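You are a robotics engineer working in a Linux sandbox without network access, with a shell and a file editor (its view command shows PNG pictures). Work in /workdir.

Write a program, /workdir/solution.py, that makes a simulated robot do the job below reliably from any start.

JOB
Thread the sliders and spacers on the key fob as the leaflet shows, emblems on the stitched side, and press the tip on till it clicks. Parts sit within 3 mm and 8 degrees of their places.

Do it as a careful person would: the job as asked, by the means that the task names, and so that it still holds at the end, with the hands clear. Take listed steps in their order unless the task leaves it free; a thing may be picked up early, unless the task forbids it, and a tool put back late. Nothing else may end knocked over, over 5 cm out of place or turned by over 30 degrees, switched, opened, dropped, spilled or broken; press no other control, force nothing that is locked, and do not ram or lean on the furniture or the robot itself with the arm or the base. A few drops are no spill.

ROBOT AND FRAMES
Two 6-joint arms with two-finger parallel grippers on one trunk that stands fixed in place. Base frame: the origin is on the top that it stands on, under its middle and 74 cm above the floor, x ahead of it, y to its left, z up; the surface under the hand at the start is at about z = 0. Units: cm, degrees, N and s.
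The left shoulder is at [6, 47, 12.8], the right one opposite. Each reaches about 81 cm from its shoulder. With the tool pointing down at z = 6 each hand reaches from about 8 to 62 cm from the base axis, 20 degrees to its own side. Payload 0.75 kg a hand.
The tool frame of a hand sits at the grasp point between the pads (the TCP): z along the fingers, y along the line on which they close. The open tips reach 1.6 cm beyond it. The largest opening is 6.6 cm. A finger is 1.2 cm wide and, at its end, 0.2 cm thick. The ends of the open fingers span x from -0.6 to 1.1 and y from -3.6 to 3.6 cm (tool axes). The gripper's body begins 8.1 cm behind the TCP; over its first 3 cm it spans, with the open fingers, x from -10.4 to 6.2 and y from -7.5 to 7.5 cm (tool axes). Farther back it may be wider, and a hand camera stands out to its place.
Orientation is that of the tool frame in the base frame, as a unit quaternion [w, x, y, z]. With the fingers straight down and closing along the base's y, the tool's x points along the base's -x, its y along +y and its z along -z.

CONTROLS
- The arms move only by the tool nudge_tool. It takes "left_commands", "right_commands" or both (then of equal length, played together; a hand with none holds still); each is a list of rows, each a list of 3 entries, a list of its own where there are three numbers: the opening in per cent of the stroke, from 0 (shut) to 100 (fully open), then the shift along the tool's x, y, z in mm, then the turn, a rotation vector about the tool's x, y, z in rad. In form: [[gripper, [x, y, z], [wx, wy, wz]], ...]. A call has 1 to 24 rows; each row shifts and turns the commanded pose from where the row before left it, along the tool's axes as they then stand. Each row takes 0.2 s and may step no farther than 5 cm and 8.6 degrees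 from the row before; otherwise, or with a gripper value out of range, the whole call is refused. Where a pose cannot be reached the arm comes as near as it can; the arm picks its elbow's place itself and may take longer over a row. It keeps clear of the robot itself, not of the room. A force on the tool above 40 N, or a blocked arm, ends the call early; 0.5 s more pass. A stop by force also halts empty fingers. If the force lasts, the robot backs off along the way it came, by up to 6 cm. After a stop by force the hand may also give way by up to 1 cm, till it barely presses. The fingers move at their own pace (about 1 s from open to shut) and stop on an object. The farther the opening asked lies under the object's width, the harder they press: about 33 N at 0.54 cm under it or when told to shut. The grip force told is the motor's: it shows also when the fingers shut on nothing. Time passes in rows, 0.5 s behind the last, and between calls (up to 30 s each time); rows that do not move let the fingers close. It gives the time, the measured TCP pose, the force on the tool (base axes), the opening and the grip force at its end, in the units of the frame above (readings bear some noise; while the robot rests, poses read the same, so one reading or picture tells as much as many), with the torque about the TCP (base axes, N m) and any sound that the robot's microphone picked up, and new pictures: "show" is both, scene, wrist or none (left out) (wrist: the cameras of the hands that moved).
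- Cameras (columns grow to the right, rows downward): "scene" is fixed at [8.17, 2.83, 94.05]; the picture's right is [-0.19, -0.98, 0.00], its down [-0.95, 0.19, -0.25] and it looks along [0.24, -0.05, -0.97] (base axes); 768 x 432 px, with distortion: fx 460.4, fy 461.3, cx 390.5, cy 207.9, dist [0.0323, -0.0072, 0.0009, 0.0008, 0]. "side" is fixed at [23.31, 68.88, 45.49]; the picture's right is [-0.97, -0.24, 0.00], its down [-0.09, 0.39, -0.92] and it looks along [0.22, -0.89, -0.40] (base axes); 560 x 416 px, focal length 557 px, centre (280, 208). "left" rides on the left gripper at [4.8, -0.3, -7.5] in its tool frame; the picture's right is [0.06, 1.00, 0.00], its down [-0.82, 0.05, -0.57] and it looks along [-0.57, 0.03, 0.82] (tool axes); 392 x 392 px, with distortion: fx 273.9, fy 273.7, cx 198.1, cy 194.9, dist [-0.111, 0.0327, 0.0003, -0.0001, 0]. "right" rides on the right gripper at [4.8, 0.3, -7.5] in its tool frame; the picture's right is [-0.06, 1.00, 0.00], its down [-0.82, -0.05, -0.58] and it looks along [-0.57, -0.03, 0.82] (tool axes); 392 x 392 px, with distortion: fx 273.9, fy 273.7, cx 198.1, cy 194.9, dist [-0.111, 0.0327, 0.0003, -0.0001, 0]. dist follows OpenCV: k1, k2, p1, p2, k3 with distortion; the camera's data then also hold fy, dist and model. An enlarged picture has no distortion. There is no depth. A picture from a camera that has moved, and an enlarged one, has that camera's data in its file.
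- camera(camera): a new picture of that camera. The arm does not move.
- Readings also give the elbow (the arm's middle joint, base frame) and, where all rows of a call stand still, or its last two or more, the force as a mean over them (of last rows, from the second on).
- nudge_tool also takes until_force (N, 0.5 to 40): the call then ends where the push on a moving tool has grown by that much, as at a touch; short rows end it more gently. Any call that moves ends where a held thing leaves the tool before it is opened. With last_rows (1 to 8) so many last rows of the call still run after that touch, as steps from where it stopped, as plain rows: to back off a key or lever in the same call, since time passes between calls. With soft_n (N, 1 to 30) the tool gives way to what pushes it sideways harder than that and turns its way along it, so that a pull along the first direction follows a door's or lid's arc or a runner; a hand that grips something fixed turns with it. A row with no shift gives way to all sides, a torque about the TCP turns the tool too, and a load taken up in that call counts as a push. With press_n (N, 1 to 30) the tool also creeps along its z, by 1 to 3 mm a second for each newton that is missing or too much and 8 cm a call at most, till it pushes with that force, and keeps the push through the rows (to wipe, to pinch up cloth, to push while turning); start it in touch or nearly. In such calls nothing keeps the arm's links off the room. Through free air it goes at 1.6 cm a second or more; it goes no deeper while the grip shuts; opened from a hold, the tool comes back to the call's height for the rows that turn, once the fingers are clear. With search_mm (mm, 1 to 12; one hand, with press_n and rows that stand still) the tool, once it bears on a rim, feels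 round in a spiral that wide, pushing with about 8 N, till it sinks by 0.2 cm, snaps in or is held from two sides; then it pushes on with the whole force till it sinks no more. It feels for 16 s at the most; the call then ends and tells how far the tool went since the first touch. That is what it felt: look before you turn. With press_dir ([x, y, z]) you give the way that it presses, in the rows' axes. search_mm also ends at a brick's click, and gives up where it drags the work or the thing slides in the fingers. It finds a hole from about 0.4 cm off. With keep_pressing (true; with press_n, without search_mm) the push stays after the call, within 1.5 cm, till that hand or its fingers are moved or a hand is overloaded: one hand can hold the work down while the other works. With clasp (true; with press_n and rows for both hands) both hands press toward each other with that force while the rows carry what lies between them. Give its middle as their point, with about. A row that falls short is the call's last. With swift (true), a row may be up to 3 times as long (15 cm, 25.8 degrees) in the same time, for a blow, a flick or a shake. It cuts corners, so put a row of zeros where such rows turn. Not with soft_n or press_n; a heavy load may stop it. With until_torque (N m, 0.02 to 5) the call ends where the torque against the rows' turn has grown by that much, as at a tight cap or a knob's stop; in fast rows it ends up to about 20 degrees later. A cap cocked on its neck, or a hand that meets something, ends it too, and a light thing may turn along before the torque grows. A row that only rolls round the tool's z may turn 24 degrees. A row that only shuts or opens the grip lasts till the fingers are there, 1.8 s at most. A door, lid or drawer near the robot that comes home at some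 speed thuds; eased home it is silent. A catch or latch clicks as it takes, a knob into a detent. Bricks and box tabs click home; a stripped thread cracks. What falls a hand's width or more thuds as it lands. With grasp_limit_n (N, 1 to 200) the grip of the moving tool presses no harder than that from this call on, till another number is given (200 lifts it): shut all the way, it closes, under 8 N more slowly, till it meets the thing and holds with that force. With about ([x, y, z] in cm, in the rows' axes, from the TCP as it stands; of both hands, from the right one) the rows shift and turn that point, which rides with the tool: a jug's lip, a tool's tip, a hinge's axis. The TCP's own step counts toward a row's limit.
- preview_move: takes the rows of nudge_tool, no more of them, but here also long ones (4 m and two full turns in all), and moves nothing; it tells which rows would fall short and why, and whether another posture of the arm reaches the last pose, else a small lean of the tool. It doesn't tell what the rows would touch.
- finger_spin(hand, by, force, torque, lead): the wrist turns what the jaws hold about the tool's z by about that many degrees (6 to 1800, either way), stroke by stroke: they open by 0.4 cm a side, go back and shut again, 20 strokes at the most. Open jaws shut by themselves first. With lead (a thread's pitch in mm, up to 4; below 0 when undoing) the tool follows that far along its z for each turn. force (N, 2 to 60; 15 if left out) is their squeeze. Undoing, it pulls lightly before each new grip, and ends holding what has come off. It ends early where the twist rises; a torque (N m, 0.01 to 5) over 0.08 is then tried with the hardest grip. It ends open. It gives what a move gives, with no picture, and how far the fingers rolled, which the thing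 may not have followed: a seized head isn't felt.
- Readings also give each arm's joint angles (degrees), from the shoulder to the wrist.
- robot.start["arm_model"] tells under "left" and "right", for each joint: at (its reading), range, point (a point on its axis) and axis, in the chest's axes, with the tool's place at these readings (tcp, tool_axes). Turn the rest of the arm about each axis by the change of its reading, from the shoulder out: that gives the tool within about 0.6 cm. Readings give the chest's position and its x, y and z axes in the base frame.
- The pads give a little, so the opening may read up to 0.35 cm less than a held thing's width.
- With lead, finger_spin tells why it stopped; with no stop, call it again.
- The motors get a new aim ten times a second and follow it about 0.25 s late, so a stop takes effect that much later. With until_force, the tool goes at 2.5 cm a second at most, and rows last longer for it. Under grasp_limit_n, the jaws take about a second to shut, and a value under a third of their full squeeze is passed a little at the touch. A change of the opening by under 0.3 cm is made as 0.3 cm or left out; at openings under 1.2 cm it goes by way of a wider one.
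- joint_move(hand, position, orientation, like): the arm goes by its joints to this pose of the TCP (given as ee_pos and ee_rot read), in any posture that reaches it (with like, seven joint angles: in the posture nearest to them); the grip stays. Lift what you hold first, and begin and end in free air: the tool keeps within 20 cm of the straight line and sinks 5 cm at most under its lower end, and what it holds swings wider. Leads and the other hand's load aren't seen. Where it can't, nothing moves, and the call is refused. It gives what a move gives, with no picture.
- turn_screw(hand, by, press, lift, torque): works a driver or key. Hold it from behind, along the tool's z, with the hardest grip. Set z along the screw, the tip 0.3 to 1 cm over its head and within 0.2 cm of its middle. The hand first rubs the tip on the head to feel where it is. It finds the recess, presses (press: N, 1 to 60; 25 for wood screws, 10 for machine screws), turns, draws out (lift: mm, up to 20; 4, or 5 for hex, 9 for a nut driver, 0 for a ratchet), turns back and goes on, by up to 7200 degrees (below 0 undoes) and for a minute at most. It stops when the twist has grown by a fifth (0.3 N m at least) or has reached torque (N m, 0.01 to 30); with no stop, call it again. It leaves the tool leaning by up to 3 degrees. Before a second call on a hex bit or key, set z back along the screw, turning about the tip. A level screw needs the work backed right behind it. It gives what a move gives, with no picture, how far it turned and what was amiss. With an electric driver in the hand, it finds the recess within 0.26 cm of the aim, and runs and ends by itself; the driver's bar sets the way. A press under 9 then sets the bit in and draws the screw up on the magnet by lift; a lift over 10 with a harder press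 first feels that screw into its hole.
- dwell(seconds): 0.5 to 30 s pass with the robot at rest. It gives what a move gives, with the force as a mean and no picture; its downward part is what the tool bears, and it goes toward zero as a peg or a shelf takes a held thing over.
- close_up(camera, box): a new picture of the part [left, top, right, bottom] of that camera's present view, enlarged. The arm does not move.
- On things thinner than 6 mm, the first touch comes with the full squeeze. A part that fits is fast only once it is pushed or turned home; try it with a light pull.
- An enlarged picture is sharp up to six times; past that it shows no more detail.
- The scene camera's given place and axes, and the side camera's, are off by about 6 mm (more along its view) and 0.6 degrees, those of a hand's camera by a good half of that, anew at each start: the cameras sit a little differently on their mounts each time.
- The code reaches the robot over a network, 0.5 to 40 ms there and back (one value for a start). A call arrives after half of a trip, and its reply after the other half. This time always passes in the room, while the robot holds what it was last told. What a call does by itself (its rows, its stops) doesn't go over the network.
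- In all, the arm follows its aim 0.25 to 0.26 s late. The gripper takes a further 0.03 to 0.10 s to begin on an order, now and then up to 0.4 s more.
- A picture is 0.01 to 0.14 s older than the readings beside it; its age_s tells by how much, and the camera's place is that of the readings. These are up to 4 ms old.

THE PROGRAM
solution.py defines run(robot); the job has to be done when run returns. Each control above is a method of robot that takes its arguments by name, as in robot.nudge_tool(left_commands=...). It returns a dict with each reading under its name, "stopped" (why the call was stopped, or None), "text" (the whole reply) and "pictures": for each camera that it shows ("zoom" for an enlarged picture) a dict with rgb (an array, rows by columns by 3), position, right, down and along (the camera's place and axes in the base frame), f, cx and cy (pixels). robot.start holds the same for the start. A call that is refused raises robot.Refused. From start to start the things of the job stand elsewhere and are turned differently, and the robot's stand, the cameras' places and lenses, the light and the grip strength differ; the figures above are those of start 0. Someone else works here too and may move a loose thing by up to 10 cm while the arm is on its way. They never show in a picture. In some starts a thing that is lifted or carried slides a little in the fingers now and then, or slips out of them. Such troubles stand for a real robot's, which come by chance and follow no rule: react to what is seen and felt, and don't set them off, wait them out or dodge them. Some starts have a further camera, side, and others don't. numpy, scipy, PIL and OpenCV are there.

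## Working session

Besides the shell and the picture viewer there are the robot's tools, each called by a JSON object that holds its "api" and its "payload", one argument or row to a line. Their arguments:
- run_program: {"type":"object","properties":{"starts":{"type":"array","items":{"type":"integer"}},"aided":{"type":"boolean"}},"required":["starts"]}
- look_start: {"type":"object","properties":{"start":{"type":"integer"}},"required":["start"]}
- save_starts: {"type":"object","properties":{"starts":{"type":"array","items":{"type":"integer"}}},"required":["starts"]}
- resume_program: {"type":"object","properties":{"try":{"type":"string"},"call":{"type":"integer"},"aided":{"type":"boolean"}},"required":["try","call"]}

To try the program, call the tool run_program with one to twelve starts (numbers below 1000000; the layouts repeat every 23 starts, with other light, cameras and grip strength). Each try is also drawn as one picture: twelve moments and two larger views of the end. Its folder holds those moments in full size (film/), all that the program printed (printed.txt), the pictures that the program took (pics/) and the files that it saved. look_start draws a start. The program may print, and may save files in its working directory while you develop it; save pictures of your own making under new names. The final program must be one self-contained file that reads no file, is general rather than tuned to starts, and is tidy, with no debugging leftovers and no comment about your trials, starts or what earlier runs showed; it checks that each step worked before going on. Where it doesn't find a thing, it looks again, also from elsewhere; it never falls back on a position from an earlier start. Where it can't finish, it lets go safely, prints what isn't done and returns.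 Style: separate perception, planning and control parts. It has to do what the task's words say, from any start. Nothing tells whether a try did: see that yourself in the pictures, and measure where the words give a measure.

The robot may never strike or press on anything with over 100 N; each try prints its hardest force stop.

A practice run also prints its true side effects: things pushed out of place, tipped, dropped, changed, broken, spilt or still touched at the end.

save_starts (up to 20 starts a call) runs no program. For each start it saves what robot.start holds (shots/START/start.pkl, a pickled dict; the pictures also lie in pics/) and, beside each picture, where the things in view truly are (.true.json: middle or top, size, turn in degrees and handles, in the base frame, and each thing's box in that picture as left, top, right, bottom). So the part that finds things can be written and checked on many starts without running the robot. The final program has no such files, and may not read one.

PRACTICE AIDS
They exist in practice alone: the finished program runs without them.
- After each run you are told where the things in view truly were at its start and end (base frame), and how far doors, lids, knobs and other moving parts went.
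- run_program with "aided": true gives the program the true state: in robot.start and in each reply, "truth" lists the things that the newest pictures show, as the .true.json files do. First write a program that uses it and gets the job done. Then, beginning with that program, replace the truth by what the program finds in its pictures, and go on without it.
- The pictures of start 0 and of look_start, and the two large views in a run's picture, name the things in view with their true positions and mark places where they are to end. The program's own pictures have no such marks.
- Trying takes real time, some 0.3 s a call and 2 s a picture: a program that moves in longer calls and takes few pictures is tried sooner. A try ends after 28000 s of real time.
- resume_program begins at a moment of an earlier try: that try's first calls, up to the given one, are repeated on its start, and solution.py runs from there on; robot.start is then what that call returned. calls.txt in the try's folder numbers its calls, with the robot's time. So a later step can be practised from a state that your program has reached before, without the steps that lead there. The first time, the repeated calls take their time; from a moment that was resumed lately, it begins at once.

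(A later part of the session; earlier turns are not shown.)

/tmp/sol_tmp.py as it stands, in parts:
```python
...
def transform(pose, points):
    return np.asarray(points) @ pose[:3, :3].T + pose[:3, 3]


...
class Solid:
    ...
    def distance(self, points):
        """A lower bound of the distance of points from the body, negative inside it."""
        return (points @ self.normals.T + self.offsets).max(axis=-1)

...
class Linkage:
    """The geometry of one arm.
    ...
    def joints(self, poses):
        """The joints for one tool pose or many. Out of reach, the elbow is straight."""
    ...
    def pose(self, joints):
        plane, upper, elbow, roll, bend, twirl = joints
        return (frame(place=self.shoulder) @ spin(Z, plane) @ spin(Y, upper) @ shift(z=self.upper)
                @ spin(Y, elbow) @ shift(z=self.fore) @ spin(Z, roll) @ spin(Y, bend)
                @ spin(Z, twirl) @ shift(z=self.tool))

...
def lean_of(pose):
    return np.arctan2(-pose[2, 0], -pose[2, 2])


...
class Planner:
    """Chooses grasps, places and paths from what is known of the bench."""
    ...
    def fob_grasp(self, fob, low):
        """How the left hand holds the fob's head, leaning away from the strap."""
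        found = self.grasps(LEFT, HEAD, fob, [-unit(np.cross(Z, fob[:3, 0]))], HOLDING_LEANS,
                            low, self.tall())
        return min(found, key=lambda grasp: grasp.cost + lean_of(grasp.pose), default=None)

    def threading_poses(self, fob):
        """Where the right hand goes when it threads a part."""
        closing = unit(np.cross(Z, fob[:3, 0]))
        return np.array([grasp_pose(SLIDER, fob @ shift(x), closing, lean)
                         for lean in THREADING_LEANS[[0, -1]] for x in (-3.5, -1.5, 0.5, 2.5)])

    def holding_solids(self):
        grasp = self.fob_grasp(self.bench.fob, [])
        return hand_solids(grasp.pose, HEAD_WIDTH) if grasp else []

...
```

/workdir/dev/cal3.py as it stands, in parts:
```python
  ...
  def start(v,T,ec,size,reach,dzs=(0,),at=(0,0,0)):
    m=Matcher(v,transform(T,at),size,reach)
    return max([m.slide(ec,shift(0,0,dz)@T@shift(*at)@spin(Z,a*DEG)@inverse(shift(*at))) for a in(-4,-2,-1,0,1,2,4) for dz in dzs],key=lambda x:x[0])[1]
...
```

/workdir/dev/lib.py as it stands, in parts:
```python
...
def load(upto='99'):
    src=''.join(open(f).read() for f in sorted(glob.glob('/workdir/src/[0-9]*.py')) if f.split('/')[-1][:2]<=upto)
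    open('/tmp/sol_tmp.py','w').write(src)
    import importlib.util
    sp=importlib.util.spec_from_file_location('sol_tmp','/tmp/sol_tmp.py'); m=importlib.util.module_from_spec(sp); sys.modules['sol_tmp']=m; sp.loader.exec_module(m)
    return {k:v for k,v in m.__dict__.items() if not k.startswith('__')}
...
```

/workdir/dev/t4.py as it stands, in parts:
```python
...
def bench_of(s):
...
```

```bash
cd /workdir && cat src/40_planning.py
```

```text
# ======================================================================== planning
#
# A hand leans about the line on which it closes. With a positive lean its camera is low.

LEANS = np.array([-34, -20, 0, 12, 25, 35, 45]) * DEG
THREADING_LEANS = np.array([15, 25, 35]) * DEG
HOLDING_LEANS = np.array([35, 42]) * DEG
HOVER = 3.5
TRAVEL_HEIGHT = 6.0
RUN_UP = 1.5
PARKED = {LEFT: frame(DOWN, (26, 48, 22)), RIGHT: frame(DOWN, (26, -48, 22))}


def placed(poses, points):
    """Points of the tool frame at each of many poses."""
    return points @ np.swapaxes(poses[:, :3, :3], 1, 2) + poses[:, None, :3, 3]


def shortfall(value, wanted):
    return np.maximum(1 - value / wanted, 0)


def hand_costs(linkage, poses, openings, floor, low, tall, squeeze=0.0):
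    """How awkward each pose of a hand is; infinite out of reach or in a collision.

    The fingers may pass close by the low things. The whole hand keeps well clear of the tall.
    """
    ease = linkage.ease(poses)
    costs = np.full(len(poses), np.inf)
    chosen = np.flatnonzero(ease > 0)
    if not len(chosen):
        return costs
    openings = np.broadcast_to(openings, len(poses))[chosen]
    fingers = placed(poses[chosen], FINGER_POINTS + openings[:, None, None] * FINGER_TRAVEL)
    body = placed(poses[chosen], BODY_POINTS)
    finger_room, body_room = np.full(len(chosen), 9.0), body[..., 2].min(axis=1) - floor
    for solid in low:
        near = np.flatnonzero(solid.distance(poses[chosen, :3, 3]) < 14)
        finger_room[near] = np.minimum(finger_room[near], solid.distance(fingers[near]).min(axis=1))
        body_room[near] = np.minimum(body_room[near], solid.distance(body[near]).min(axis=1))
    for solid in tall:
        body_room = np.minimum(body_room, solid.distance(body).min(axis=1) - 0.8)
        finger_room = np.minimum(finger_room, solid.distance(fingers).min(axis=1) - 0.4)
    cost = (4 * shortfall(finger_room, 0.45) + 3 * shortfall(body_room, 2.2)
            + 2 * shortfall(ease[chosen], 15 * DEG) ** 2)
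    costs[chosen] = np.where((finger_room > 0.05 - squeeze) & (body_room > 0.7), cost, np.inf)
    return costs


@dataclass
class Grasp:
    hand: str
    pose: np.ndarray
    width: float
    opening: float
    cost: float

    def relative_to(self, pose):
        return inverse(self.pose) @ pose


def lean_of(pose):
    return np.arctan2(-pose[2, 0], -pose[2, 2])


def pad_pose(closing, lean, pad):
    """The tool pose that closes along this line, leans so, and has its pad point there."""
    down = unit(closing * closing[2] - Z)
    turn = np.c_[np.cross(closing, down), closing, down] @ rotation(-lean * Y)
    return frame(turn, pad - turn @ PAD)


def grasp_pose(shape, pose, closing, lean, along=0.0, aside=0.0):
    """Where the tool is when it grasps a resting shape a little below its middle."""
    corners = transform(pose, shape.corners)
    pad = corners.mean(axis=0) if shape is not TIP else transform(pose, 0.2 * X)
    pad = pad + along * unit(np.cross(Z, closing)) + aside * closing
    pad[2] = max(pad[2] - 0.15, corners[:, 2].min() + 0.18 + 0.5 * abs(np.sin(lean)))
    return pad_pose(closing, lean, pad)


def floor_under(shape, pose):
    return 0.0 if lies_low(shape, pose) else BOARD_TOP


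def turns_to_go(kind, up):
    """How many quarter turns a part that has this side up is from lying flat, emblem up."""
    if kind.figure is None:
        return int(abs(up[2]) < 0.95)
    return 0 if up[2] > 0.95 else 2 if up[2] < -0.95 else 1


def threading_closings(kind, pose):
    """The lines along which the right hand may close, with the hole ahead and the camera behind."""
    if turns_to_go(kind, pose[2, :3]):
        return []
    across = unit(np.cross(Z, pose[:3, 0]))
    return [across] if kind.shape is TIP else [across, -across]


@dataclass
class Move:
    """A part is grasped, and let go with the tool at the release pose, to come to rest."""
    part: Part
    grasp: Grasp
    release: np.ndarray
    rest: np.ndarray
    cost: float


class Planner:
    """Chooses grasps, places and paths from what is known of the bench."""

    def __init__(self, linkages, bench):
        self.linkages, self.bench = linkages, bench

    def obstacles(self, floor, but=(), fob=True):
        """The low things that a hand above this floor has to mind."""
        bench = self.bench
        low = [part.solid for part in bench.loose if part not in but]
        low += [FOB.solid.at(bench.fob)] if fob else []
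        return low + ([bench.board_solid] if floor < BOARD_TOP else [])

    def tall(self, *more):
        return [LEAFLET.solid.at(self.bench.leaflet), *more]

    def grasps(self, hand, shape, pose, closings, leans, low, tall, squeeze=0.0):
        """For each line of closing and each lean, the best grasp, if there is one."""
        found = []
        for closing in closings:
            corners = transform(pose, shape.corners)
            width = np.ptp(corners @ closing)
            spare = max(np.ptp(corners @ unit(np.cross(Z, closing))) / 2 - 0.55, 0.15)
            ways = list(itertools.product(
                (0, -spare, spare), ((0.7, 0), (0.45, 0), (0.5, -0.3), (0.5, 0.3), (0.25, 0))))
            poses = np.array([grasp_pose(shape, pose, closing, lean, along, aside)
                              for lean in leans for along, (_, aside) in ways])
            openings = np.tile([width + 2 * play for _, (play, _) in ways], len(leans))
            costs = hand_costs(self.linkages[hand], poses, openings, floor_under(shape, pose),
                               low, tall, squeeze)
            costs += np.tile([0.8 * (along != 0) + 2 * (0.7 - play) + 1.5 * abs(aside)
                              for along, (play, aside) in ways], len(leans))
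            costs[self.linkages[hand].ease(shift(z=TRAVEL_HEIGHT) @ poses) < -4 * DEG] = np.inf
            best = costs.reshape(len(leans), -1).argmin(axis=1) + len(ways) * np.arange(len(leans))
            found += [Grasp(hand, poses[i], width, openings[i], costs[i])
                      for i in best if np.isfinite(costs[i])]
        return sorted(found, key=lambda grasp: grasp.cost)

    def fob_grasp(self, fob, low):
        """How the left hand holds the fob's head, leaning away from the strap."""
        found = self.grasps(LEFT, HEAD, fob, [-unit(np.cross(Z, fob[:3, 0]))], HOLDING_LEANS,
                            low, self.tall())
        return min(found, key=lambda grasp: grasp.cost + lean_of(grasp.pose), default=None)

    def threading_poses(self, fob):
        """Where the right hand goes when it threads a part."""
        closing = unit(np.cross(Z, fob[:3, 0]))
        return np.array([grasp_pose(SLIDER, fob @ shift(x), closing, lean)
                         for lean in THREADING_LEANS[[0, -1]] for x in (-3.5, -1.5, 0.5, 2.5)])

    def holding_solids(self):
        grasp = self.fob_grasp(self.bench.fob, [])
        return hand_solids(grasp.pose, HEAD_WIDTH) if grasp else []

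    def lane(self, fob):
        """The room on the board that the fingers of both hands need about the fob."""
        return Solid.around(box_corners((11.4, 2.9, 3), (6.6, 0, 0))).at(fob)

    def in_the_lane(self, fob):
        lane = self.lane(fob)
        return [part for part in self.bench.loose if lane.distance(part.solid.corners).min() < 0]

    def threading_grasp(self, part, holding):
        """The best grasp from which the right hand can thread a part, if there is one."""
        floor = floor_under(part.kind.shape, part.pose)
        found = self.grasps(RIGHT, part.kind.shape, part.pose,
                            threading_closings(part.kind, part.pose), THREADING_LEANS,
                            self.obstacles(floor, [part]), self.tall(*holding))
        for grasp in found:
            grasp.cost += 2 * abs(lean_of(grasp.pose) - THREADING_LEANS[1])
            grasp.cost += 0.1 * abs(self.linkages[RIGHT].joints(grasp.pose)[5])
        return min((grasp for grasp in found if grasp.cost < 2.5),
                   key=lambda grasp: grasp.cost, default=None)

    def any_grasps(self, part, low, squeeze=0.0):
        axes = [axis for axis in part.pose[:3, :3].T if abs(axis[2]) < 0.35]
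        closings = axes + [-axis for axis in axes]
        return [grasp for hand in self.linkages
                for grasp in self.grasps(hand, part.kind.shape, part.pose, closings, LEANS,
                                         low, self.tall(), squeeze)]

    def free_spots(self, part):
        """Spots on the board with room to put a part down and take it again, and their costs."""
        bench = self.bench
        grid = itertools.product(np.arange(-11.25, 12, 2.5), np.arange(-27, 28, 2.0))
        spots = transform(bench.board, raised(np.array(list(grid)), BOARD_TOP / 2))
        room = np.full(len(spots), 9.0)
        for other in bench.loose:
            if other is not part:
                room = np.minimum(room, np.linalg.norm((spots - other.place)[:, :2], axis=1))
        costs = 8 * shortfall(room, 4.4) + 0.03 * np.linalg.norm(spots - bench.fob[:3, 3], axis=1)
        free = (room > 3.2) & (self.lane(bench.fob).distance(spots + Z) > 1.7)
        return spots[free], costs[free]

    def next_step_costs(self, kind, rests, holding):
        """How awkward it is to go on with a part from each of these poses."""
        first = rests[0]
        poses = []
        if not turns_to_go(kind, first[2, :3]):
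            hands, tall = [RIGHT], self.tall(*holding)
            poses = [grasp_pose(kind.shape, first, closing, THREADING_LEANS[1])
                     for closing in threading_closings(kind, first)]
        else:
            hands, tall = list(self.linkages), self.tall()
            level = first[:3, 2] if abs(first[2, 2]) < 0.5 else first[:3, 0]
            closing = unit(np.cross(level, Z))
            poses = [grasp_pose(kind.shape, first, closing, LEANS[-1])]
        costs = [hand_costs(self.linkages[hand], rests @ inverse(first) @ pose, WIDTH + 1.4,
                            BOARD_TOP, [], tall) for hand in hands for pose in poses]
        return np.minimum(np.min(costs, axis=0), 6.0)

    def landings(self, part, held):
        """The ways to put down a part so held: turns to go, lean at release and lean at rest."""
        half = np.ptp(part.kind.shape.corners, axis=0) / 2
        found = []
        for up in np.vstack([np.eye(3), -np.eye(3)]):
            in_tool = held[:3, :3] @ up
            if abs(in_tool[1]) > 0.3:
                continue
            exact = np.arctan2(-in_tool[0], -in_tool[2])
            lean = np.clip(exact, LEANS[0], LEANS[-1])
            tipping = np.arctan2(np.abs(np.cross(held[1, :3], up)) @ half, np.abs(up) @ half)
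            if abs(exact - lean) < 0.55 * tipping:
                found.append((turns_to_go(part.kind, up), lean, exact))
        return found

    def placement(self, part, grasp, held, holding):
        """The best place to put down a part that is held so, turned as far as helps."""
        landings = self.landings(part, held)
        spots, spot_costs = self.free_spots(part)
        if not landings or not len(spots):
            return None
        turns, lean, exact = min(landings, key=lambda way: (way[0], abs(way[1] - way[2])))
        linkage = self.linkages[grasp.hand]
        shape = part.kind.shape

        def on_board(lean):
            tool = frame(DOWN) @ spin(Y, -lean)
            lowest = min(transform(tool @ held, shape.corners)[:, 2].min(),
                         transform(tool, FINGER_POINTS)[:, 2].min())
            return shift(*-(tool @ held)[:2, 3], -lowest) @ tool

        yaws = np.arange(0, 360, 30) * DEG
        places = np.tile([spin(Z, yaw) for yaw in yaws], (len(spots), 1, 1))
        places[:, :3, 3] = np.repeat(spots, len(yaws), axis=0)
        releases, rests = places @ on_board(lean), places @ on_board(exact) @ held
        costs = np.repeat(spot_costs, len(yaws)) + 2 * shortfall(linkage.ease(releases), 15 * DEG)
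        costs += 0.15 * np.abs(linkage.joints(releases)[:, 5] - linkage.joints(grasp.pose)[5])
        costs[linkage.ease(releases) < 0] = np.inf
        chosen = np.argsort(costs + 0.5 * (turns == 0) * np.minimum(
            np.linalg.norm(places[:, :2, 3] - self.linkages[RIGHT].shoulder[:2], axis=1) - 55, 20).clip(0))[:300]
        costs = costs[chosen] + self.next_step_costs(part.kind, rests[chosen], holding)
        costs += hand_costs(linkage, releases[chosen], grasp.width + 1.0, BOARD_TOP,
                            self.obstacles(BOARD_TOP, [part]), self.tall())
        best = costs.argmin()
        cost = costs[best] + grasp.cost + 9 * turns + 4 * abs(exact - lean) + 0.5 * abs(lean)
        if not np.isfinite(cost):
            return None
        return Move(part, grasp, releases[chosen[best]], rests[chosen[best]], cost)

    def move(self, part):
        """A move that brings a part, or a neighbour that is in its way, nearer to being threaded."""
        floor = floor_under(part.kind.shape, part.pose)
        found = self.any_grasps(part, self.obstacles(floor, [part]))
        if not found:
            neighbours = [other for other in self.bench.loose if other is not part
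                          and np.linalg.norm(other.place - part.place) < 4.5]
            for other in neighbours:
                low = self.obstacles(floor_under(other.kind.shape, other.pose), [other])
                if self.any_grasps(other, low):
                    return self.move(other)
            found = self.any_grasps(part, self.obstacles(floor, [part]), squeeze=0.4)

        def promise(grasp):
            ways = self.landings(part, grasp.relative_to(part.pose))
            return grasp.cost + min((9 * turns + 4 * abs(exact - lean) + 0.5 * abs(lean)
                                     for turns, lean, exact in ways), default=np.inf)

        holding, best = self.holding_solids(), None
        for grasp in sorted(found, key=promise)[:16]:
            if best and promise(grasp) > best.cost - 1.0:
                break
            move = self.placement(part, grasp, grasp.relative_to(part.pose), holding)
            if move and (best is None or move.cost < best.cost):
                best = move
        return best

    def sweep(self, hand, start, end):
        """Poses on a straight line, turning as the joints would."""
        linkage = self.linkages[hand]
        first, last = linkage.joints(start), linkage.joints(end)
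        count = int(max(gap(start, end)[0] / 3.5, np.abs(last - first).max() / (7.5 * DEG))) + 1
        poses = []
        for share in np.arange(1, count + 1) / count:
            turn = linkage.pose(first + share * (last - first))[:3, :3]
            pad = (1 - share) * transform(start, PAD) + share * transform(end, PAD)
            poses.append(frame(turn, pad - turn @ PAD))
        return poses[:-1] + [end]

    def route(self, hand, start, end, opening, tall):
        """A path that goes up, across and down, round the tall things."""
        def aloft(pose, height):
            return shift(z=max(height - transform(pose, PAD)[2], 0)) @ pose

        linkage = self.linkages[hand]
        home = unit((linkage.shoulder - (start[:3, 3] + end[:3, 3]) / 2) * (1, 1, 0))
        best = np.inf, None
        for height, back in itertools.product((TRAVEL_HEIGHT, TRAVEL_HEIGHT + 6),
                                              (0 * X, 6 * home, -6 * X, 12 * home)):
            ends = [aloft(start, height), aloft(end, height)]
            stops = [ends[0], *(shift(*back) @ pose for pose in ends), ends[1]]
            across = [pose for pair in zip(stops, stops[1:]) if gap(*pair) > (1e-6, 1e-6)
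                      for pose in self.sweep(hand, *pair)]
            poses = np.array([ends[0], *across])
            points = placed(poses, np.vstack([BODY_POINTS, FINGER_POINTS + opening * FINGER_TRAVEL]))
            room = np.min([solid.distance(points).min(axis=1) for solid in tall], axis=0)
            cost = shortfall(room.min(), np.clip(min(room[0], room[-1]), 0.5, 3.0))
            cost += 10 * max(min(linkage.ease(poses[[0, -1]]).min(), 0) - linkage.ease(poses).min(), 0)
            if cost < best[0] - 0.1:
                best = cost, [*poses, end]
            if cost < 0.15:
                break
        return best[1]
```

```bash
cd /workdir && cat dev/base.py dev/lib.py dev/t2.py dev/t4.py dev/t3.py dev/e4.py tools.py; ls; ls runs | tail -30
```

```text
import numpy as np, pickle, time
from scipy.spatial.transform import Rotation as Rot
def pose(r,h):
    T=np.eye(4); q=r[h+'_ee_rot']; T[:3,:3]=Rot.from_quat([q[1],q[2],q[3],q[0]]).as_matrix(); T[:3,3]=r[h+'_ee_pos']; return T
def strip(r):
    o={k:v for k,v in r.items() if k!='pictures'}
    o['pictures']={c:{k:v for k,v in p.items() if k!='rgb'} for c,p in r.get('pictures',{}).items()}
    return o
def mk(p,yaw,lean=0,roll=0):
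    T=np.eye(4);T[:3,:3]=(Rot.from_euler('z',yaw,degrees=True)*Rot.from_euler('y',180+lean,degrees=True)*Rot.from_euler('x',roll,degrees=True)).as_matrix();T[:3,3]=p;return T
class Dev:
    def __init__(s,robot):
        s.robot=robot; s.log=[]; s.cmd={h:pose(robot.start,h) for h in ('left','right')}; s.grip={'left':100,'right':100}
        s.log.append(('start',dict(s.cmd),strip(robot.start))); s.last=robot.start; s.truth=robot.start.get('truth')
    def rows(s,h,T,n):
        D=np.linalg.inv(s.cmd[h])@T
        w=Rot.from_matrix(D[:3,:3]).as_rotvec()
        rows=[];cur=np.eye(4)
        for i in range(1,n+1):
            N=np.eye(4);N[:3,:3]=Rot.from_rotvec(w*i/n).as_matrix();N[:3,3]=D[:3,3]*i/n
            d=np.linalg.inv(cur)@N;cur=N
            rows.append([s.grip[h],(d[:3,3]*10).tolist(),Rot.from_matrix(d[:3,:3]).as_rotvec().tolist()])
        return rows
    def go(s,tag,n=None,step=4,extra=0,kw={},**T):
        if n is None:
            n=1
            for h in T:
                D=np.linalg.inv(s.cmd[h])@T[h]
                n=max(n,int(np.ceil(max(np.linalg.norm(D[:3,3])/step,np.linalg.norm(Rot.from_matrix(D[:3,:3]).as_rotvec())/0.145))))
        a={h+'_commands':s.rows(h,T[h],n)+[[s.grip[h],[0,0,0],[0,0,0]]]*extra for h in T}
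        r=s.robot.nudge_tool(**a,**kw)
        for h in T: s.cmd[h]=T[h].copy()
        s.log.append((tag,dict(s.cmd),strip(r))); s.last=r
        for h in T:
            E=np.linalg.inv(T[h])@pose(r,h)
            if r["stopped"]: print(tag,h,r['time'],np.round(T[h][:3,3],2),np.round(pose(r,h)[:3,3]-T[h][:3,3],2),np.round(np.degrees(Rot.from_matrix(E[:3,:3]).as_rotvec()),1),r[h+'_force'],r[h+'_opening'],r[h+'_finger_force'],r['stopped'])
        return r
    def pic(s,tag,cam,box=None):
        r=s.robot.camera(camera=cam) if box is None else s.robot.close_up(camera=cam,box=[int(b) for b in box])
        o=strip(s.last); o['pictures']=r['pictures']; o['cam']=cam; o['truth']=r.get('truth')
        s.log.append((tag,dict(s.cmd),o)); return list(r['pictures'].values())[0]
    def save(s): pickle.dump(s.log,open('log.pkl','wb'))
    def thing(s,name): return [t for t in s.truth if name in t['name']]
def proj(p,X):
    R=np.array([p['right'],p['down'],p['along']]); x=R@(np.array(X)-p['position']); return np.array([p['cx']+p['f']*x[0]/x[2],p['cy']+p['f']*x[1]/x[2]])
import sys,glob; sys.path.insert(0,'/workdir')
import numpy as np
np.set_printoptions(precision=3,suppress=True,linewidth=200)
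def load(upto='99'):
    src=''.join(open(f).read() for f in sorted(glob.glob('/workdir/src/[0-9]*.py')) if f.split('/')[-1][:2]<=upto)
    open('/tmp/sol_tmp.py','w').write(src)
    import importlib.util
    sp=importlib.util.spec_from_file_location('sol_tmp','/tmp/sol_tmp.py'); m=importlib.util.module_from_spec(sp); sys.modules['sol_tmp']=m; sp.loader.exec_module(m)
    return {k:v for k,v in m.__dict__.items() if not k.startswith('__')}
def draw(G,view,items,point=None,radius=2.2,px=300,covers=(),text=None):
    import cv2
    if point is None: point=items[0][1][:3,3]
    v=view.around(point,radius,px/2/radius)
    im=v.rgb[...,::-1].astype(np.float32)/255
    im=np.ascontiguousarray((np.clip(im/np.percentile(im,99.5),0,1)**.7*255).astype(np.uint8))
    for e,T in items:
        l=G['outline'](v,e,T,covers)
        for q,w in zip(l.pixels,l.weights):
            if w>0.2: cv2.circle(im,(int(round(q[0])),int(round(q[1]))),0 if px<260 else 1,(0,255,0) ,-1)
    if text: cv2.putText(im,text,(2,12),0,.42,(255,255,0),1)
    return im
from lib import *
G=load('22'); globals().update(G)
import pickle,json,time
from tools import *
ims=[]
def und(p):
    K=np.array([[p['f'],0,p['cx']-.5],[0,p['fy'],p['cy']-.5],[0,0,1]]); K2=K.copy(); K2[1,1]=p['f']
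    return dict(p,rgb=cv2.undistort(p['rgb'],K,np.array(p['dist']),None,K2))
S=[int(a) for a in sys.argv[1:]] or [23,2,4,5,6,9,13,15,18,19,8,17]
for s in S:
    tr=json.load(open(f'shots/{s}/pics/000_scene.true.json'))['things']; P=pics('007_start%d'%s)
    v=View.of(und(P[0][3])); t0=time.time()
    tiles=[View.of(p) for t,c,r,p in P if t[0]=='tile']
    k=np.mean([t.rgb.mean() for t in tiles[1:]])/np.mean([v.around(t.at_height(t.size/2,1),10,4).rgb.mean() for t in tiles[1:]])
    b=find_large(v,BOARD,shift(35,0,.7),36,22)
    big=stitched(v,[tiles[1]]+tiles); b=refit_board(big,b.pose)
    big,B=levelled(big,b.pose); v2,_=levelled(v,b.pose)
    bench=Bench(B,find_large(v2,LEAFLET,shift(B[0,3]+20,B[1,3],0),30,20).pose)
    f=find_fob(big,bench); bench.fob=f.pose
    kb=[t for t in tr if 'board' in t['name']][0]; W=upright(kb['centre'],(kb['yaw']+90)*DEG)@inverse(B)
    kf=[t for t in tr if 'slider key' in t['name']][0]
    area=transform(B,raised(rectangle(44,70)+(2,0),0))
    DEBUG.clear()
    parts=find_parts(big,bench,area,LEAFLET_ORDER,[LEAFLET.solid.at(bench.leaflet),FOB.solid.at(f.pose)],[1,1,.03,.01,.01,.3],board_colour(v2,bench))
    used=[d for d in DEBUG if any(x.part is p for x in d[2].values() for p in parts)]
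    print('==',s,'fob',round(f.share,2),len(DEBUG),len(parts),round(time.time()-t0,1),'s; min peak',round(min(d[0] for d in used),3),'min merit',round(min(x.merit for d in used for x in d[2].values() if x.part in parts),1),'unsided',[p.kind.name[:3] for p in parts if not p.sided],'extra',[round(float(max([x.merit for x in d[2].values()],default=0)),1) for d in DEBUG if not any(d is u for u in used)])
    for p in parts:
        c=transform(W,p.place); t=min([t for t in tr if t['name'].split()[0]==p.kind.name.split()[0] and 'duster' not in t['name']],key=lambda t:np.linalg.norm(c-t['centre']))
        d=[d[2] for d in used if p.kind in d[2] and d[2][p.kind].part is p][0]; e=c-t['centre']
        hgt=np.ptp(p.solid.corners[:,2]); bad=np.abs(e).max()>.25 or abs(hgt-np.ptp(t['foot_top_z']))>.2
        if bad or d[p.kind].merit<max([x.merit for k,x in d.items() if k is not p.kind],default=0)+1:
            print('BAD' if bad else '   ',p.kind.name,e.round(1),'h',round(hgt,1),t['foot_top_z'],{k.name[:3]:round(float(x.merit),1) for k,x in d.items()})
            ims.append(draw(G,big,[(p.kind.shape.fine,p.pose)],px=150,text=f'{s} {p.kind.name[:5]} '+'BAD'*int(bad)))
    for d in DEBUG:
        if not any(d is u for u in used) and d[2]:
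            x=max(d[2].values(),key=lambda x:x.merit)
            if x.merit>1.2: ims.append(draw(G,big,[(x.part.kind.shape.fine,x.part.pose)],px=150,text=f'{s} extra {x.part.kind.name[:3]} {x.merit:.1f}'))
if ims: montage(ims[:24],'v/a.png',8)
from lib import *
G=load('40'); globals().update(G)
import pickle,json,time,kin
def bench_of(s):
    tr=json.load(open(f'shots/{s}/pics/000_scene.true.json'))['things']; b=Bench(); K={k.name.split()[0]:k for k in LEAFLET_ORDER}
    for t in tr:
        n=t['name']
        if 'board' in n: b.board=upright(t['centre'],(t['yaw']+90)*DEG)
        elif 'leaflet' in n: b.leaflet=upright(np.r_[t['centre'][:2],0],(t['yaw']+90)*DEG)@shift(-9.65)
        elif 'slider key' in n: b.fob=upright(np.r_[t['centre'][:2],1.95],t['yaw']*DEG)@shift(-8.9)
        elif 'duster' not in n and n.split()[0] in K:
            k=K[n.split()[0]]; h=np.ptp(t['foot_top_z']); T=upright(t['centre'],t['yaw']*DEG)
            if k is SILVER: T=T@spin(Z,np.pi)
            elif t['tilt']>80: T=T@(spin(X,np.pi/2) if h>2 else spin(Y,np.pi/2))
            elif t['tilt']>5: T=T@spin(X,t['tilt']*DEG)
            T[2,3]+=t['foot_top_z'][0]-transform(T,k.shape.corners)[:,2].min()
            b.loose.append(Part(k,T))
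    return b
if __name__=='__main__':
  st=pickle.load(open('shots/0/start.pkl','rb')); L={h:Linkage(st,h) for h in (LEFT,RIGHT)}
  for h in L: print(L[h].joints(kin.pose(st,h))/DEG, st[h+'_joint angles'],gap(L[h].pose(L[h].joints(kin.pose(st,h))),kin.pose(st,h)))
  for s in [int(a) for a in sys.argv[1:]] or range(23):
    b=bench_of(s); P=Planner(L,b); t0=time.time(); hold=P.holding_solids(); g=P.fob_grasp(b.fob,P.obstacles(BOARD_TOP,fob=False)); out=[]
    tc=hand_costs(L[RIGHT],P.threading_poses(b.fob),3.3,BOARD_TOP,[],P.tall(*hold))
    for it in range(30):
        todo=[p for p in b.loose if p in P.in_the_lane(b.fob) or not P.threading_grasp(p,hold)]
        if not todo: break
        m=P.move(todo[0])
        if m is None: out.append('NONE '+todo[0].kind.name+str(todo[0].place)); b.loose.remove(todo[0]); continue
        out.append(f"{m.part.kind.name[:3]}:{m.grasp.hand[0]}{lean_of(m.grasp.pose)/DEG:.0f}>{lean_of(m.release)/DEG:.0f}({m.grasp.cost:.1f},{m.cost:.1f})"); m.part.pose=m.rest
    print(s,len(b.loose),'by',round(b.board[1,3]),'hold',g and round(g.cost,1),'thr',tc.max().round(1),' '.join(out),round(time.time()-t0,1))
from lib import *
G=load('22'); globals().update(G)
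import pickle,json,time
from tools import *
ims=[]
def und(p):
    K=np.array([[p['f'],0,p['cx']-.5],[0,p['fy'],p['cy']-.5],[0,0,1]]); K2=K.copy(); K2[1,1]=p['f']
    return dict(p,rgb=cv2.undistort(p['rgb'],K,np.array(p['dist']),None,K2))
S=[int(a) for a in sys.argv[1:]] or [23,2,4,5,6,9,13,15,18,19,8,17]
for s in S:
    tr=json.load(open(f'shots/{s}/pics/000_scene.true.json'))['things']; P=pics('007_start%d'%s)
    v=View.of(und(P[0][3])); t0=time.time()
    tiles=[View.of(p) for t,c,r,p in P if t[0]=='tile']
    k=np.mean([t.rgb.mean() for t in tiles[1:]])/np.mean([v.around(t.at_height(t.size/2,1),10,4).rgb.mean() for t in tiles[1:]])
    b=find_large(v,BOARD,shift(35,0,.7),36,22)
    big=stitched(v,[tiles[1]]+tiles); b=refit_board(big,b.pose)
    big,B=levelled(big,b.pose); v2,_=levelled(v,b.pose)
    bench=Bench(B,find_large(v2,LEAFLET,shift(B[0,3]+20,B[1,3],0),30,20).pose)
    f=find_fob(big,bench); bench.fob=f.pose
    kb=[t for t in tr if 'board' in t['name']][0]; W=upright(kb['centre'],(kb['yaw']+90)*DEG)@inverse(B)
    kf=[t for t in tr if 'slider key' in t['name']][0]
    print(s,round(b.share,2),round(f.share,2),(transform(W@f.pose,(8.9,0,0))-kf['centre']).round(2))
    ims.append(draw(G,big,[(FOB.coarse,f.pose)],transform(f.pose,(9,0,0)),10,400) if s in(9,6,5) else draw(G,big,[(BOARD.fine,B)],transform(B,(-14,-29,0)),5,400))
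montage(ims,'v/a.png',3)
def run(robot):
    d=Dev(robot)
    d.go('park',left=mk([26,48,22],0),right=mk([26,-30,25],0))
    p=d.pic('scene','scene')
    def tile(tag,X,w):
        u=proj(p,X); x0=np.clip(u[0]-w,0,768-2*w); y0=np.clip(u[1]-w*.5625,0,432-1.125*w)
        d.pic(tag,'scene',[x0,y0,x0+2*w,y0+1.125*w])
    c=p['position']; X=np.array([30,-3,32.]); v=(X-c)/np.linalg.norm(X-c)
    z=np.array([.5,.87,0]); z-=v*(z@v); z/=np.linalg.norm(z)
    T=np.eye(4);T[:3,3]=X;T[:3,0]=v;T[:3,2]=z;T[:3,1]=np.cross(z,v)
    d.grip['right']=35
    d.go('a',right=T,n=24)
    for k in (0,90,90):
        T=T.copy(); T[:3,:3]=T[:3,:3]@Rot.from_euler('z',k,degrees=True).as_matrix()
        d.go('r',right=T); tile('wide',X-z*9,200); tile('near',X-z*2,64)
    d.save()
import json, glob, numpy as np, cv2
def montage(files, out, cols=3, scale=1.0, size=None):
    ims=[cv2.imread(f) if isinstance(f,str) else f for f in files]
    if size: ims=[cv2.resize(i,size,interpolation=cv2.INTER_AREA) for i in ims]
    elif scale!=1: ims=[cv2.resize(i,None,fx=scale,fy=scale,interpolation=cv2.INTER_CUBIC if scale>1 else cv2.INTER_AREA) for i in ims]
    h=max(i.shape[0] for i in ims); w=max(i.shape[1] for i in ims)
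    rows=(len(ims)+cols-1)//cols
    M=np.zeros((rows*h,cols*w,3),np.uint8)
    for k,i in enumerate(ims):
        M[(k//cols)*h:(k//cols)*h+i.shape[0],(k%cols)*w:(k%cols)*w+i.shape[1]]=i
    cv2.imwrite(out,M)
import pickle
def pics(run):
    L=pickle.load(open(f'runs/{run}/log.pkl','rb'))
    return [(t,c,r,list(r['pictures'].values())[0]) for t,c,r in L if 'cam' in r]
def bgr(p): return np.ascontiguousarray(p['rgb'][...,::-1])
boxfit.py
dev
kin.py
pics
runs
shots
solution.py
src
start0
tools.py
v
002_start0
004_start1
005_start13
005_start15
005_start2
005_start4
006_start1
007_start13
007_start15
007_start17
007_start18
007_start19
007_start2
007_start23
007_start4
007_start5
007_start6
007_start8
007_start9
008_start7
```

View /workdir/start0/pics/000_scene.png

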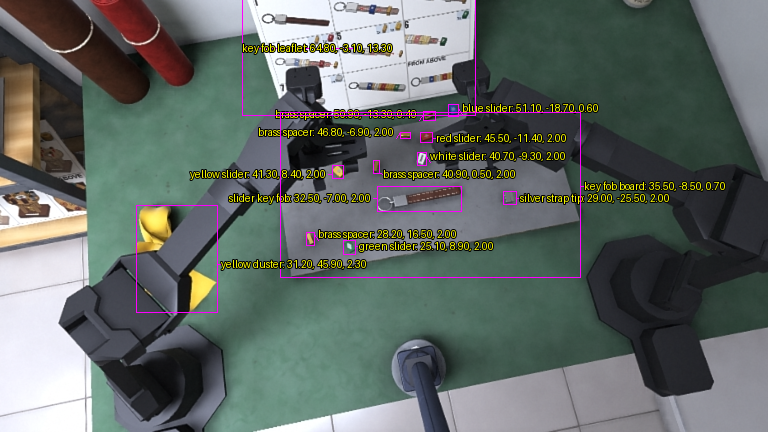

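```bash
cd /workdir && cat dev/cal4.py dev/e3.py && python3 -c "
import json
print(json.dumps(json.load(open('shots/0/pics/000_scene.true.json')))[:3500])"; cat runs/007_start4/printed.txt | head -60
```

```text
from cal1 import *
import kin
def fingers(q,op):
    L=[]
    for s in(-1,1):
        P=lambda x,y,z:np.array([x,s*(op/2+y),z])
        A,B,C=P(q['xn'],q['y0'],q['zt']),P(q['xf'],q['y0'],q['zt']),P(q['xn'],q['y0']+q['t'],q['zt'])
        D=B+np.array([-q['a'],s*q['b'],-1])*3.5; E=C+np.array([q['c'],s*q['d'],-1])*2.0
        n=np.array([1.,0,-1])/2**.5
        L+=[(a,b,n,n,0,w) for a,b,w in((A,B,1),(A,C,1),(B,D,.5),(C,E,.5))]
    return L
Q=dict(xn=.79,xf=-.41,zt=1.6,y0=0,t=.16,a=.25,b=.12,c=.19,d=.47)
data=[]
for t,c,r,p in pics('006_start1'):
    if t in('finger60','finger100','finger35','fz35','finger15'):
        r6=pics
        if 'dist' in p and p.get('dist') is not None and t!='fz35':
            K=np.array([[p['f'],0,p['cx']-.5],[0,p['f'],p['cy']-.5],[0,0,1]]); p=dict(p,rgb=cv2.undistort(p['rgb'],K,np.array(p['dist'])))
        data.append(('1',r,p))
for s in RUNS+[17]:
    for t,c,r,p in pics('007_start%d'%s):
        if t=='fingers' : data.append((f'{s}{r["cam"]}',r,p))
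V=[]
for k,r,p in data:
    v=View.of(p); h=r['cam']; v=View(v.rgb,inverse(kin.pose(r,h))@v.pose,v.focal,v.centre); V.append((k,v,r[h+'_opening'],h))
print([(k,op) for k,v,op,h in V][:8])
keys=sorted({k for k,_,_,_ in V}); off={k:np.zeros(6) for k in keys}
def pose(x): return nudged(np.eye(4),x)
for k,v,op,h in V:
    if k=='1' and abs(op-3.96)>.2: continue
    e=Edges.along(fingers(Q,op),.1); best=None
    for dx in np.arange(-.9,.91,.15):
      for dy in np.arange(-.9,.91,.15):
        l=outline(v,e,shift(dx,dy,0)); 
        o,s=find_edges(v,l,6*v.focal/550); sc=(s*l.lengths*np.exp(-(o/(4*v.focal/550))**2)).sum()
        if best is None or sc>best[0]: best=(sc,dx,dy)
    off[k][:2]=best[1:]
free=[k for k in Q if k not in('zt',)]
for rng in(.25,.2,.15,.1,.06,.04,.03,.03):
    ob=[]
    def E(q,op):
        rows=[]
        for (s,e,a,b,r,w),c in zip(fingers(q,op),[12,3,20,14]*2):
            for sh in (np.arange(c)+1)/(c+1): rows.append((s+sh*(e-s),unit(e-s),(a,b),r,w))
        return Edges(*(np.array(c,float) for c in zip(*rows)),.1)
    for k,v,op,h in V:
        e=E(Q,op); l=outline(v,e,pose(off[k]),margin=-1e5); R=max(rng*v.scale(np.zeros(3)),1.5); o,s=find_edges(v,l,R)
        ob.append((l.pixels+o[:,None]*l.normals,l.normals,np.sqrt(s*l.weights*v.shows(l.pixels,3))))
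    def res(x):
        q=dict(Q,**dict(zip(free,x))); O=x[len(free):].reshape(-1,6); r=[(O/[.25,.25,.25,.005,.005,.005]*.3).ravel()]; cache={}
        for (k,v,op,h),(u,n,w) in zip(V,ob):
            if op not in cache: cache[op]=E(q,op).points
            r.append(((v.project(transform(pose(O[keys.index(k)]),cache[op]))-u)*n).sum(1)*w)
        return np.concatenate(r)
    r=least_squares(res,np.r_[[Q[k] for k in free],np.concatenate([off[k] for k in keys])],loss='soft_l1',f_scale=.5,max_nfev=5,x_scale=.01)
    Q=dict(Q,**dict(zip(free,r.x))); off=dict(zip(keys,r.x[len(free):].reshape(-1,6)))
print({k:round(float(v),3) for k,v in Q.items()},np.median(np.abs(r.fun)))
O=np.array([off[k] for k in keys]); print(O.mean(0),O.std(0)); print(O[:,:3].T.round(2))
print([round(judge(v,Edges.along(fingers(Q,op),.05),pose(off[k])).share,2) for k,v,op,h in V])
montage([draw(G,v,[(Edges.along(fingers(Q,op),.1),pose(off[k]))],np.array([0,0,.8]),3.6) for k,v,op,h in V[:8:2]],'v/a.png',4)
def zoom_at(d,tag,h,X,half):
    T=pose(d.last,h); s=1 if h=='right' else -1
    o=np.array([4.8,.3*s,-7.5]); R=np.array([[-.06*s,1,0],[-.82,-.05*s,-.575],[-.57,-.03*s,.82]])
    x=R@((np.array(X)-T[:3,3])@T[:3,:3]-o); u=np.array([198,195])+274*x[:2]/x[2]
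    u=np.clip(u,half,392-half)
    return d.pic(tag,h,[u[0]-half,u[1]-half,u[0]+half,u[1]+half])
def run(robot):
    d=Dev(robot)
    park=dict(left=mk([26,48,22],0),right=mk([26,-48,22],0))
    d.go('park',**park)
    p=d.pic('scene','scene')
    things={}
    for t in d.truth+d.log[-1][2]['truth']: things[(t['name'],tuple(t['centre']))]=t
    parts=[t for t in things.values() if any(k in t['name'] for k in('slider','spacer','tip'))]
    def tile(tag,X,w):
        u=proj(p,X); x0=np.clip(u[0]-w,0,768-2*w); y0=np.clip(u[1]-w*.5625,0,432-1.125*w)
        d.pic(tag,'scene',[x0,y0,x0+2*w,y0+1.125*w])
    for t in parts: tile(('tile',t),t['centre'],64 if 'fob' not in t['name'] else 100)
    for h,s in (('left',1),('right',-1)):
        mine=sorted([t for t in parts if (t['centre'][1]+4*('fob' in t['name'])>0)==(s>0)],key=lambda t:-s*t['centre'][1])
        d.grip[h]=62
        for i,t in enumerate(mine):
            X=np.array(t['centre']); fob='fob' in t['name']
            v=X[:2]-[6,47*s]; az=np.degrees(np.arctan2(v[1],v[0])); far=np.linalg.norm(v)
            T=mk(X,az+(-25*s if i%2 else 20*s),-float(np.clip((far-50)*1.6,0,28)) if X[0]<47 else -28)
            T[:3,3]-=T[:3,2]*(6.5 if not fob else 12); T[2,3]=max(T[2,3],7)
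            d.go('look',**{h:T}); zoom_at(d,('look',t),h,X,75 if not fob else 160)
            if i==0: d.pic('fingers',h,[100,80,300,280])
        d.go('park',**{h:park[h]})
    d.save()
{"time_s": 0.0, "things": [{"name": "slider key fob", "centre": [32.5, -7.0, 2.0], "size": [1.1, 3.3, 17.8], "yaw": 90.0, "tilt": 90, "foot_top_z": [1.4, 2.5], "box": [377, 186, 461, 211]}, {"name": "blue slider", "centre": [51.1, -18.7, 0.6], "size": [1.4, 2.3, 1.1], "yaw": -86.0, "tilt": 0, "foot_top_z": [0.0, 1.1], "box": [448, 104, 458, 116]}, {"name": "brass spacer", "centre": [46.8, -6.9, 2.0], "size": [0.8, 2.3, 1.1], "yaw": 166.0, "tilt": 0, "foot_top_z": [1.4, 2.5], "box": [400, 132, 410, 138]}, {"name": "white slider", "centre": [40.7, -9.3, 2.0], "size": [1.4, 2.3, 1.1], "yaw": 59.0, "tilt": 0, "foot_top_z": [1.4, 2.5], "box": [417, 152, 426, 165]}, {"name": "brass spacer", "centre": [50.9, -13.3, 0.4], "size": [0.8, 2.3, 1.1], "yaw": -75.0, "tilt": 90, "foot_top_z": [0.0, 0.8], "box": [423, 111, 435, 120]}, {"name": "red slider", "centre": [45.5, -11.4, 2.0], "size": [1.4, 2.3, 1.1], "yaw": -171.0, "tilt": 0, "foot_top_z": [1.4, 2.5], "box": [420, 132, 432, 142]}, {"name": "brass spacer", "centre": [28.2, 16.5, 2.0], "size": [0.8, 2.3, 1.1], "yaw": 102.0, "tilt": 0, "foot_top_z": [1.4, 2.5], "box": [306, 232, 314, 245]}, {"name": "yellow slider", "centre": [41.3, 8.4, 2.0], "size": [1.4, 2.3, 1.1], "yaw": -55.0, "tilt": 0, "foot_top_z": [1.4, 2.5], "box": [332, 165, 343, 178]}, {"name": "brass spacer", "centre": [40.9, 0.5, 2.0], "size": [0.8, 2.3, 1.1], "yaw": 64.0, "tilt": 0, "foot_top_z": [1.4, 2.5], "box": [373, 160, 379, 173]}, {"name": "green slider", "centre": [25.1, 8.9, 2.0], "size": [1.4, 2.3, 1.1], "yaw": -66.0, "tilt": 0, "foot_top_z": [1.4, 2.5], "box": [343, 240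, 355, 254]}, {"name": "silver strap tip", "centre": [29.0, -25.5, 2.0], "size": [1.1, 2.3, 2.1], "yaw": -90.0, "tilt": 90, "foot_top_z": [1.4, 2.5], "box": [503, 191, 516, 204]}, {"name": "key fob board", "centre": [35.5, -8.5, 0.7], "size": [60.0, 28.0, 1.4], "yaw": -90.0, "tilt": 0, "foot_top_z": [0.0, 1.4], "box": [280, 112, 580, 277]}, {"name": "key fob leaflet", "centre": [64.8, -3.1, 13.3], "size": [42.0, 19.3, 26.5], "yaw": -90.0, "tilt": 0, "foot_top_z": [0.0, 26.5], "box": [242, -17, 475, 115]}, {"name": "yellow duster", "centre": [31.2, 45.9, 2.3], "corners": [[18.5, 42.3, 1.7], [23.5, 36.8, 0.1], [41.4, 45.2, 0.4], [42.1, 48.5, 0.2]], "top_z": 6.5, "own_corners": [[42.1, 48.5, 0.2], [32.7, 46.9, 0.1], [23.5, 36.8, 0.1], [33.2, 48.8, 6.2]], "lies_open": 0.2, "box": [136, 205, 217, 312]}]}
```

```bash
cd /workdir/dev && cat > t5.py <<'E'
from t4 import *
st=pickle.load(open('shots/0/start.pkl','rb')); L={h:Linkage(st,h) for h in (LEFT,RIGHT)}
print({h:(L[h].shoulder,L[h].upper,L[h].fore,L[h].tool) for h in L})
for s in (0,3):
    b=bench_of(s); P=Planner(L,b); g=P.fob_grasp(b.fob,[]); hold=P.holding_solids()
    print('fob',b.fob[:3,3],b.fob[:3,0]); print('left',g.pose[:3,3],'x',g.pose[:3,0],'z',g.pose[:3,2],lean_of(g.pose)/DEG,L[LEFT].joints(g.pose)/DEG)
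    T=P.threading_poses(b.fob)
    for t in T:
        body=transform(t,BODY_POINTS)
        print(t[:3,3],'x',t[:3,0],'z',t[:3,2],(L[RIGHT].joints(t)/DEG).round(),[round(float(h.distance(body).min()),1) for h in hold],round(body[:,2].min(),1))
E
cd /workdir && OMP_NUM_THREADS=1 python3 dev/t5.py
```

```text
{'left': (array([ 6.02, 46.99, 12.82]), np.float64(30.587177051830068), np.float64(30.00588442289279), np.float64(19.972468550482187)), 'right': (array([  6.02, -47.01,  12.82]), np.float64(30.590523042275695), np.float64(29.99672982176557), np.float64(19.972443516004745))}
fob [ 32.5  -15.9    1.95] [0. 1. 0.]
left [32.5   -2.416  3.341] x [ 0.     0.819 -0.574] z [-0.    -0.574 -0.819] 35.0 [-55.094  42.535  78.918 -35.904  34.034  60.714]
[ 32.5   -19.539   3.419] x [-0.    -0.966 -0.259] z [ 0.     0.259 -0.966] [ 40.  21. 107.  17.  43. -61.] [11.1, 11.1, 10.7, 17.2, 4.5, 10.4] 8.6
[ 32.5   -17.539   3.419] x [-0.    -0.966 -0.259] z [ 0.     0.259 -0.966] [ 43.  23. 104.  16.  44. -58.] [9.1, 9.1, 9.1, 15.6, 2.9, 8.8] 8.6
[ 32.5   -15.539   3.419] x [-0.    -0.966 -0.259] z [ 0.     0.259 -0.966] [ 45.  25. 101.  15.  44. -55.] [7.2, 7.2, 7.4, 13.9, 1.2, 7.1] 8.6
[ 32.5   -13.539   3.419] x [-0.    -0.966 -0.259] z [ 0.     0.259 -0.966] [ 47.  28.  97.  15.  45. -53.] [5.3, 5.3, 5.8, 12.3, -0.4, 5.5] 8.6
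[ 32.5   -20.084   3.341] x [-0.    -0.819 -0.574] z [ 0.     0.574 -0.819] [  30.   20.  118.   55.   37. -103.] [16.5, 16.5, 16.0, 22.5, 8.1, 15.7] 5.5
[ 32.5   -18.084   3.341] x [-0.    -0.819 -0.574] z [ 0.     0.574 -0.819] [  33.   21.  115.   55.   36. -100.] [14.6, 14.6, 14.4, 20.9, 6.5, 14.1] 5.5
[ 32.5   -16.084   3.341] x [-0.    -0.819 -0.574] z [ 0.     0.574 -0.819] [ 36.  23. 113.  54.  35. -97.] [12.7, 12.7, 12.8, 19.3, 4.9, 12.5] 5.5
[ 32.5   -14.084   3.341] x [-0.    -0.819 -0.574] z [ 0.     0.574 -0.819] [ 39.  24. 110.  53.  34. -93.] [10.7, 10.7, 11.1, 17.6, 3.2, 10.8] 5.5
fob [32.5  -5.9   1.95] [0. 1. 0.]
left [32.5    7.584  3.341] x [ 0.     0.819 -0.574] z [-0.    -0.574 -0.819] 35.0 [-46.547  30.716  99.602 -48.002  32.06   81.082]
[32.5   -9.539  3.419] x [-0.    -0.966 -0.259] z [ 0.     0.259 -0.966] [ 51.  32.  90.  13.  47. -47.] [11.1, 11.1, 10.7, 17.2, 4.5, 10.4] 8.6
[32.5   -7.539  3.419] x [-0.    -0.966 -0.259] z [ 0.     0.259 -0.966] [ 52.  35.  86.  12.  48. -45.] [9.1, 9.1, 9.1, 15.6, 2.9, 8.8] 8.6
[32.5   -5.539  3.419] x [-0.    -0.966 -0.259] z [ 0.     0.259 -0.966] [ 54.  37.  81.  12.  50. -43.] [7.2, 7.2, 7.4, 13.9, 1.2, 7.1] 8.6
[32.5   -3.539  3.419] x [-0.    -0.966 -0.259] z [ 0.     0.259 -0.966] [ 55.  40.  76.  11.  51. -41.] [5.3, 5.3, 5.8, 12.3, -0.4, 5.5] 8.6
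[ 32.5   -10.084   3.341] x [-0.    -0.819 -0.574] z [ 0.     0.574 -0.819] [ 44.  28. 104.  50.  32. -86.] [16.5, 16.5, 16.0, 22.5, 8.1, 15.7] 5.5
[32.5   -8.084  3.341] x [-0.    -0.819 -0.574] z [ 0.     0.574 -0.819] [ 46.  30. 100.  48.  32. -82.] [14.6, 14.6, 14.4, 20.9, 6.5, 14.1] 5.5
[32.5   -6.084  3.341] x [-0.    -0.819 -0.574] z [ 0.     0.574 -0.819] [ 48.  32.  97.  46.  32. -78.] [12.7, 12.7, 12.8, 19.3, 4.9, 12.5] 5.5
[32.5   -4.084  3.341] x [-0.    -0.819 -0.574] z [ 0.     0.574 -0.819] [ 50.  35.  93.  44.  32. -74.] [10.7, 10.7, 11.1, 17.6, 3.2, 10.8] 5.5
```

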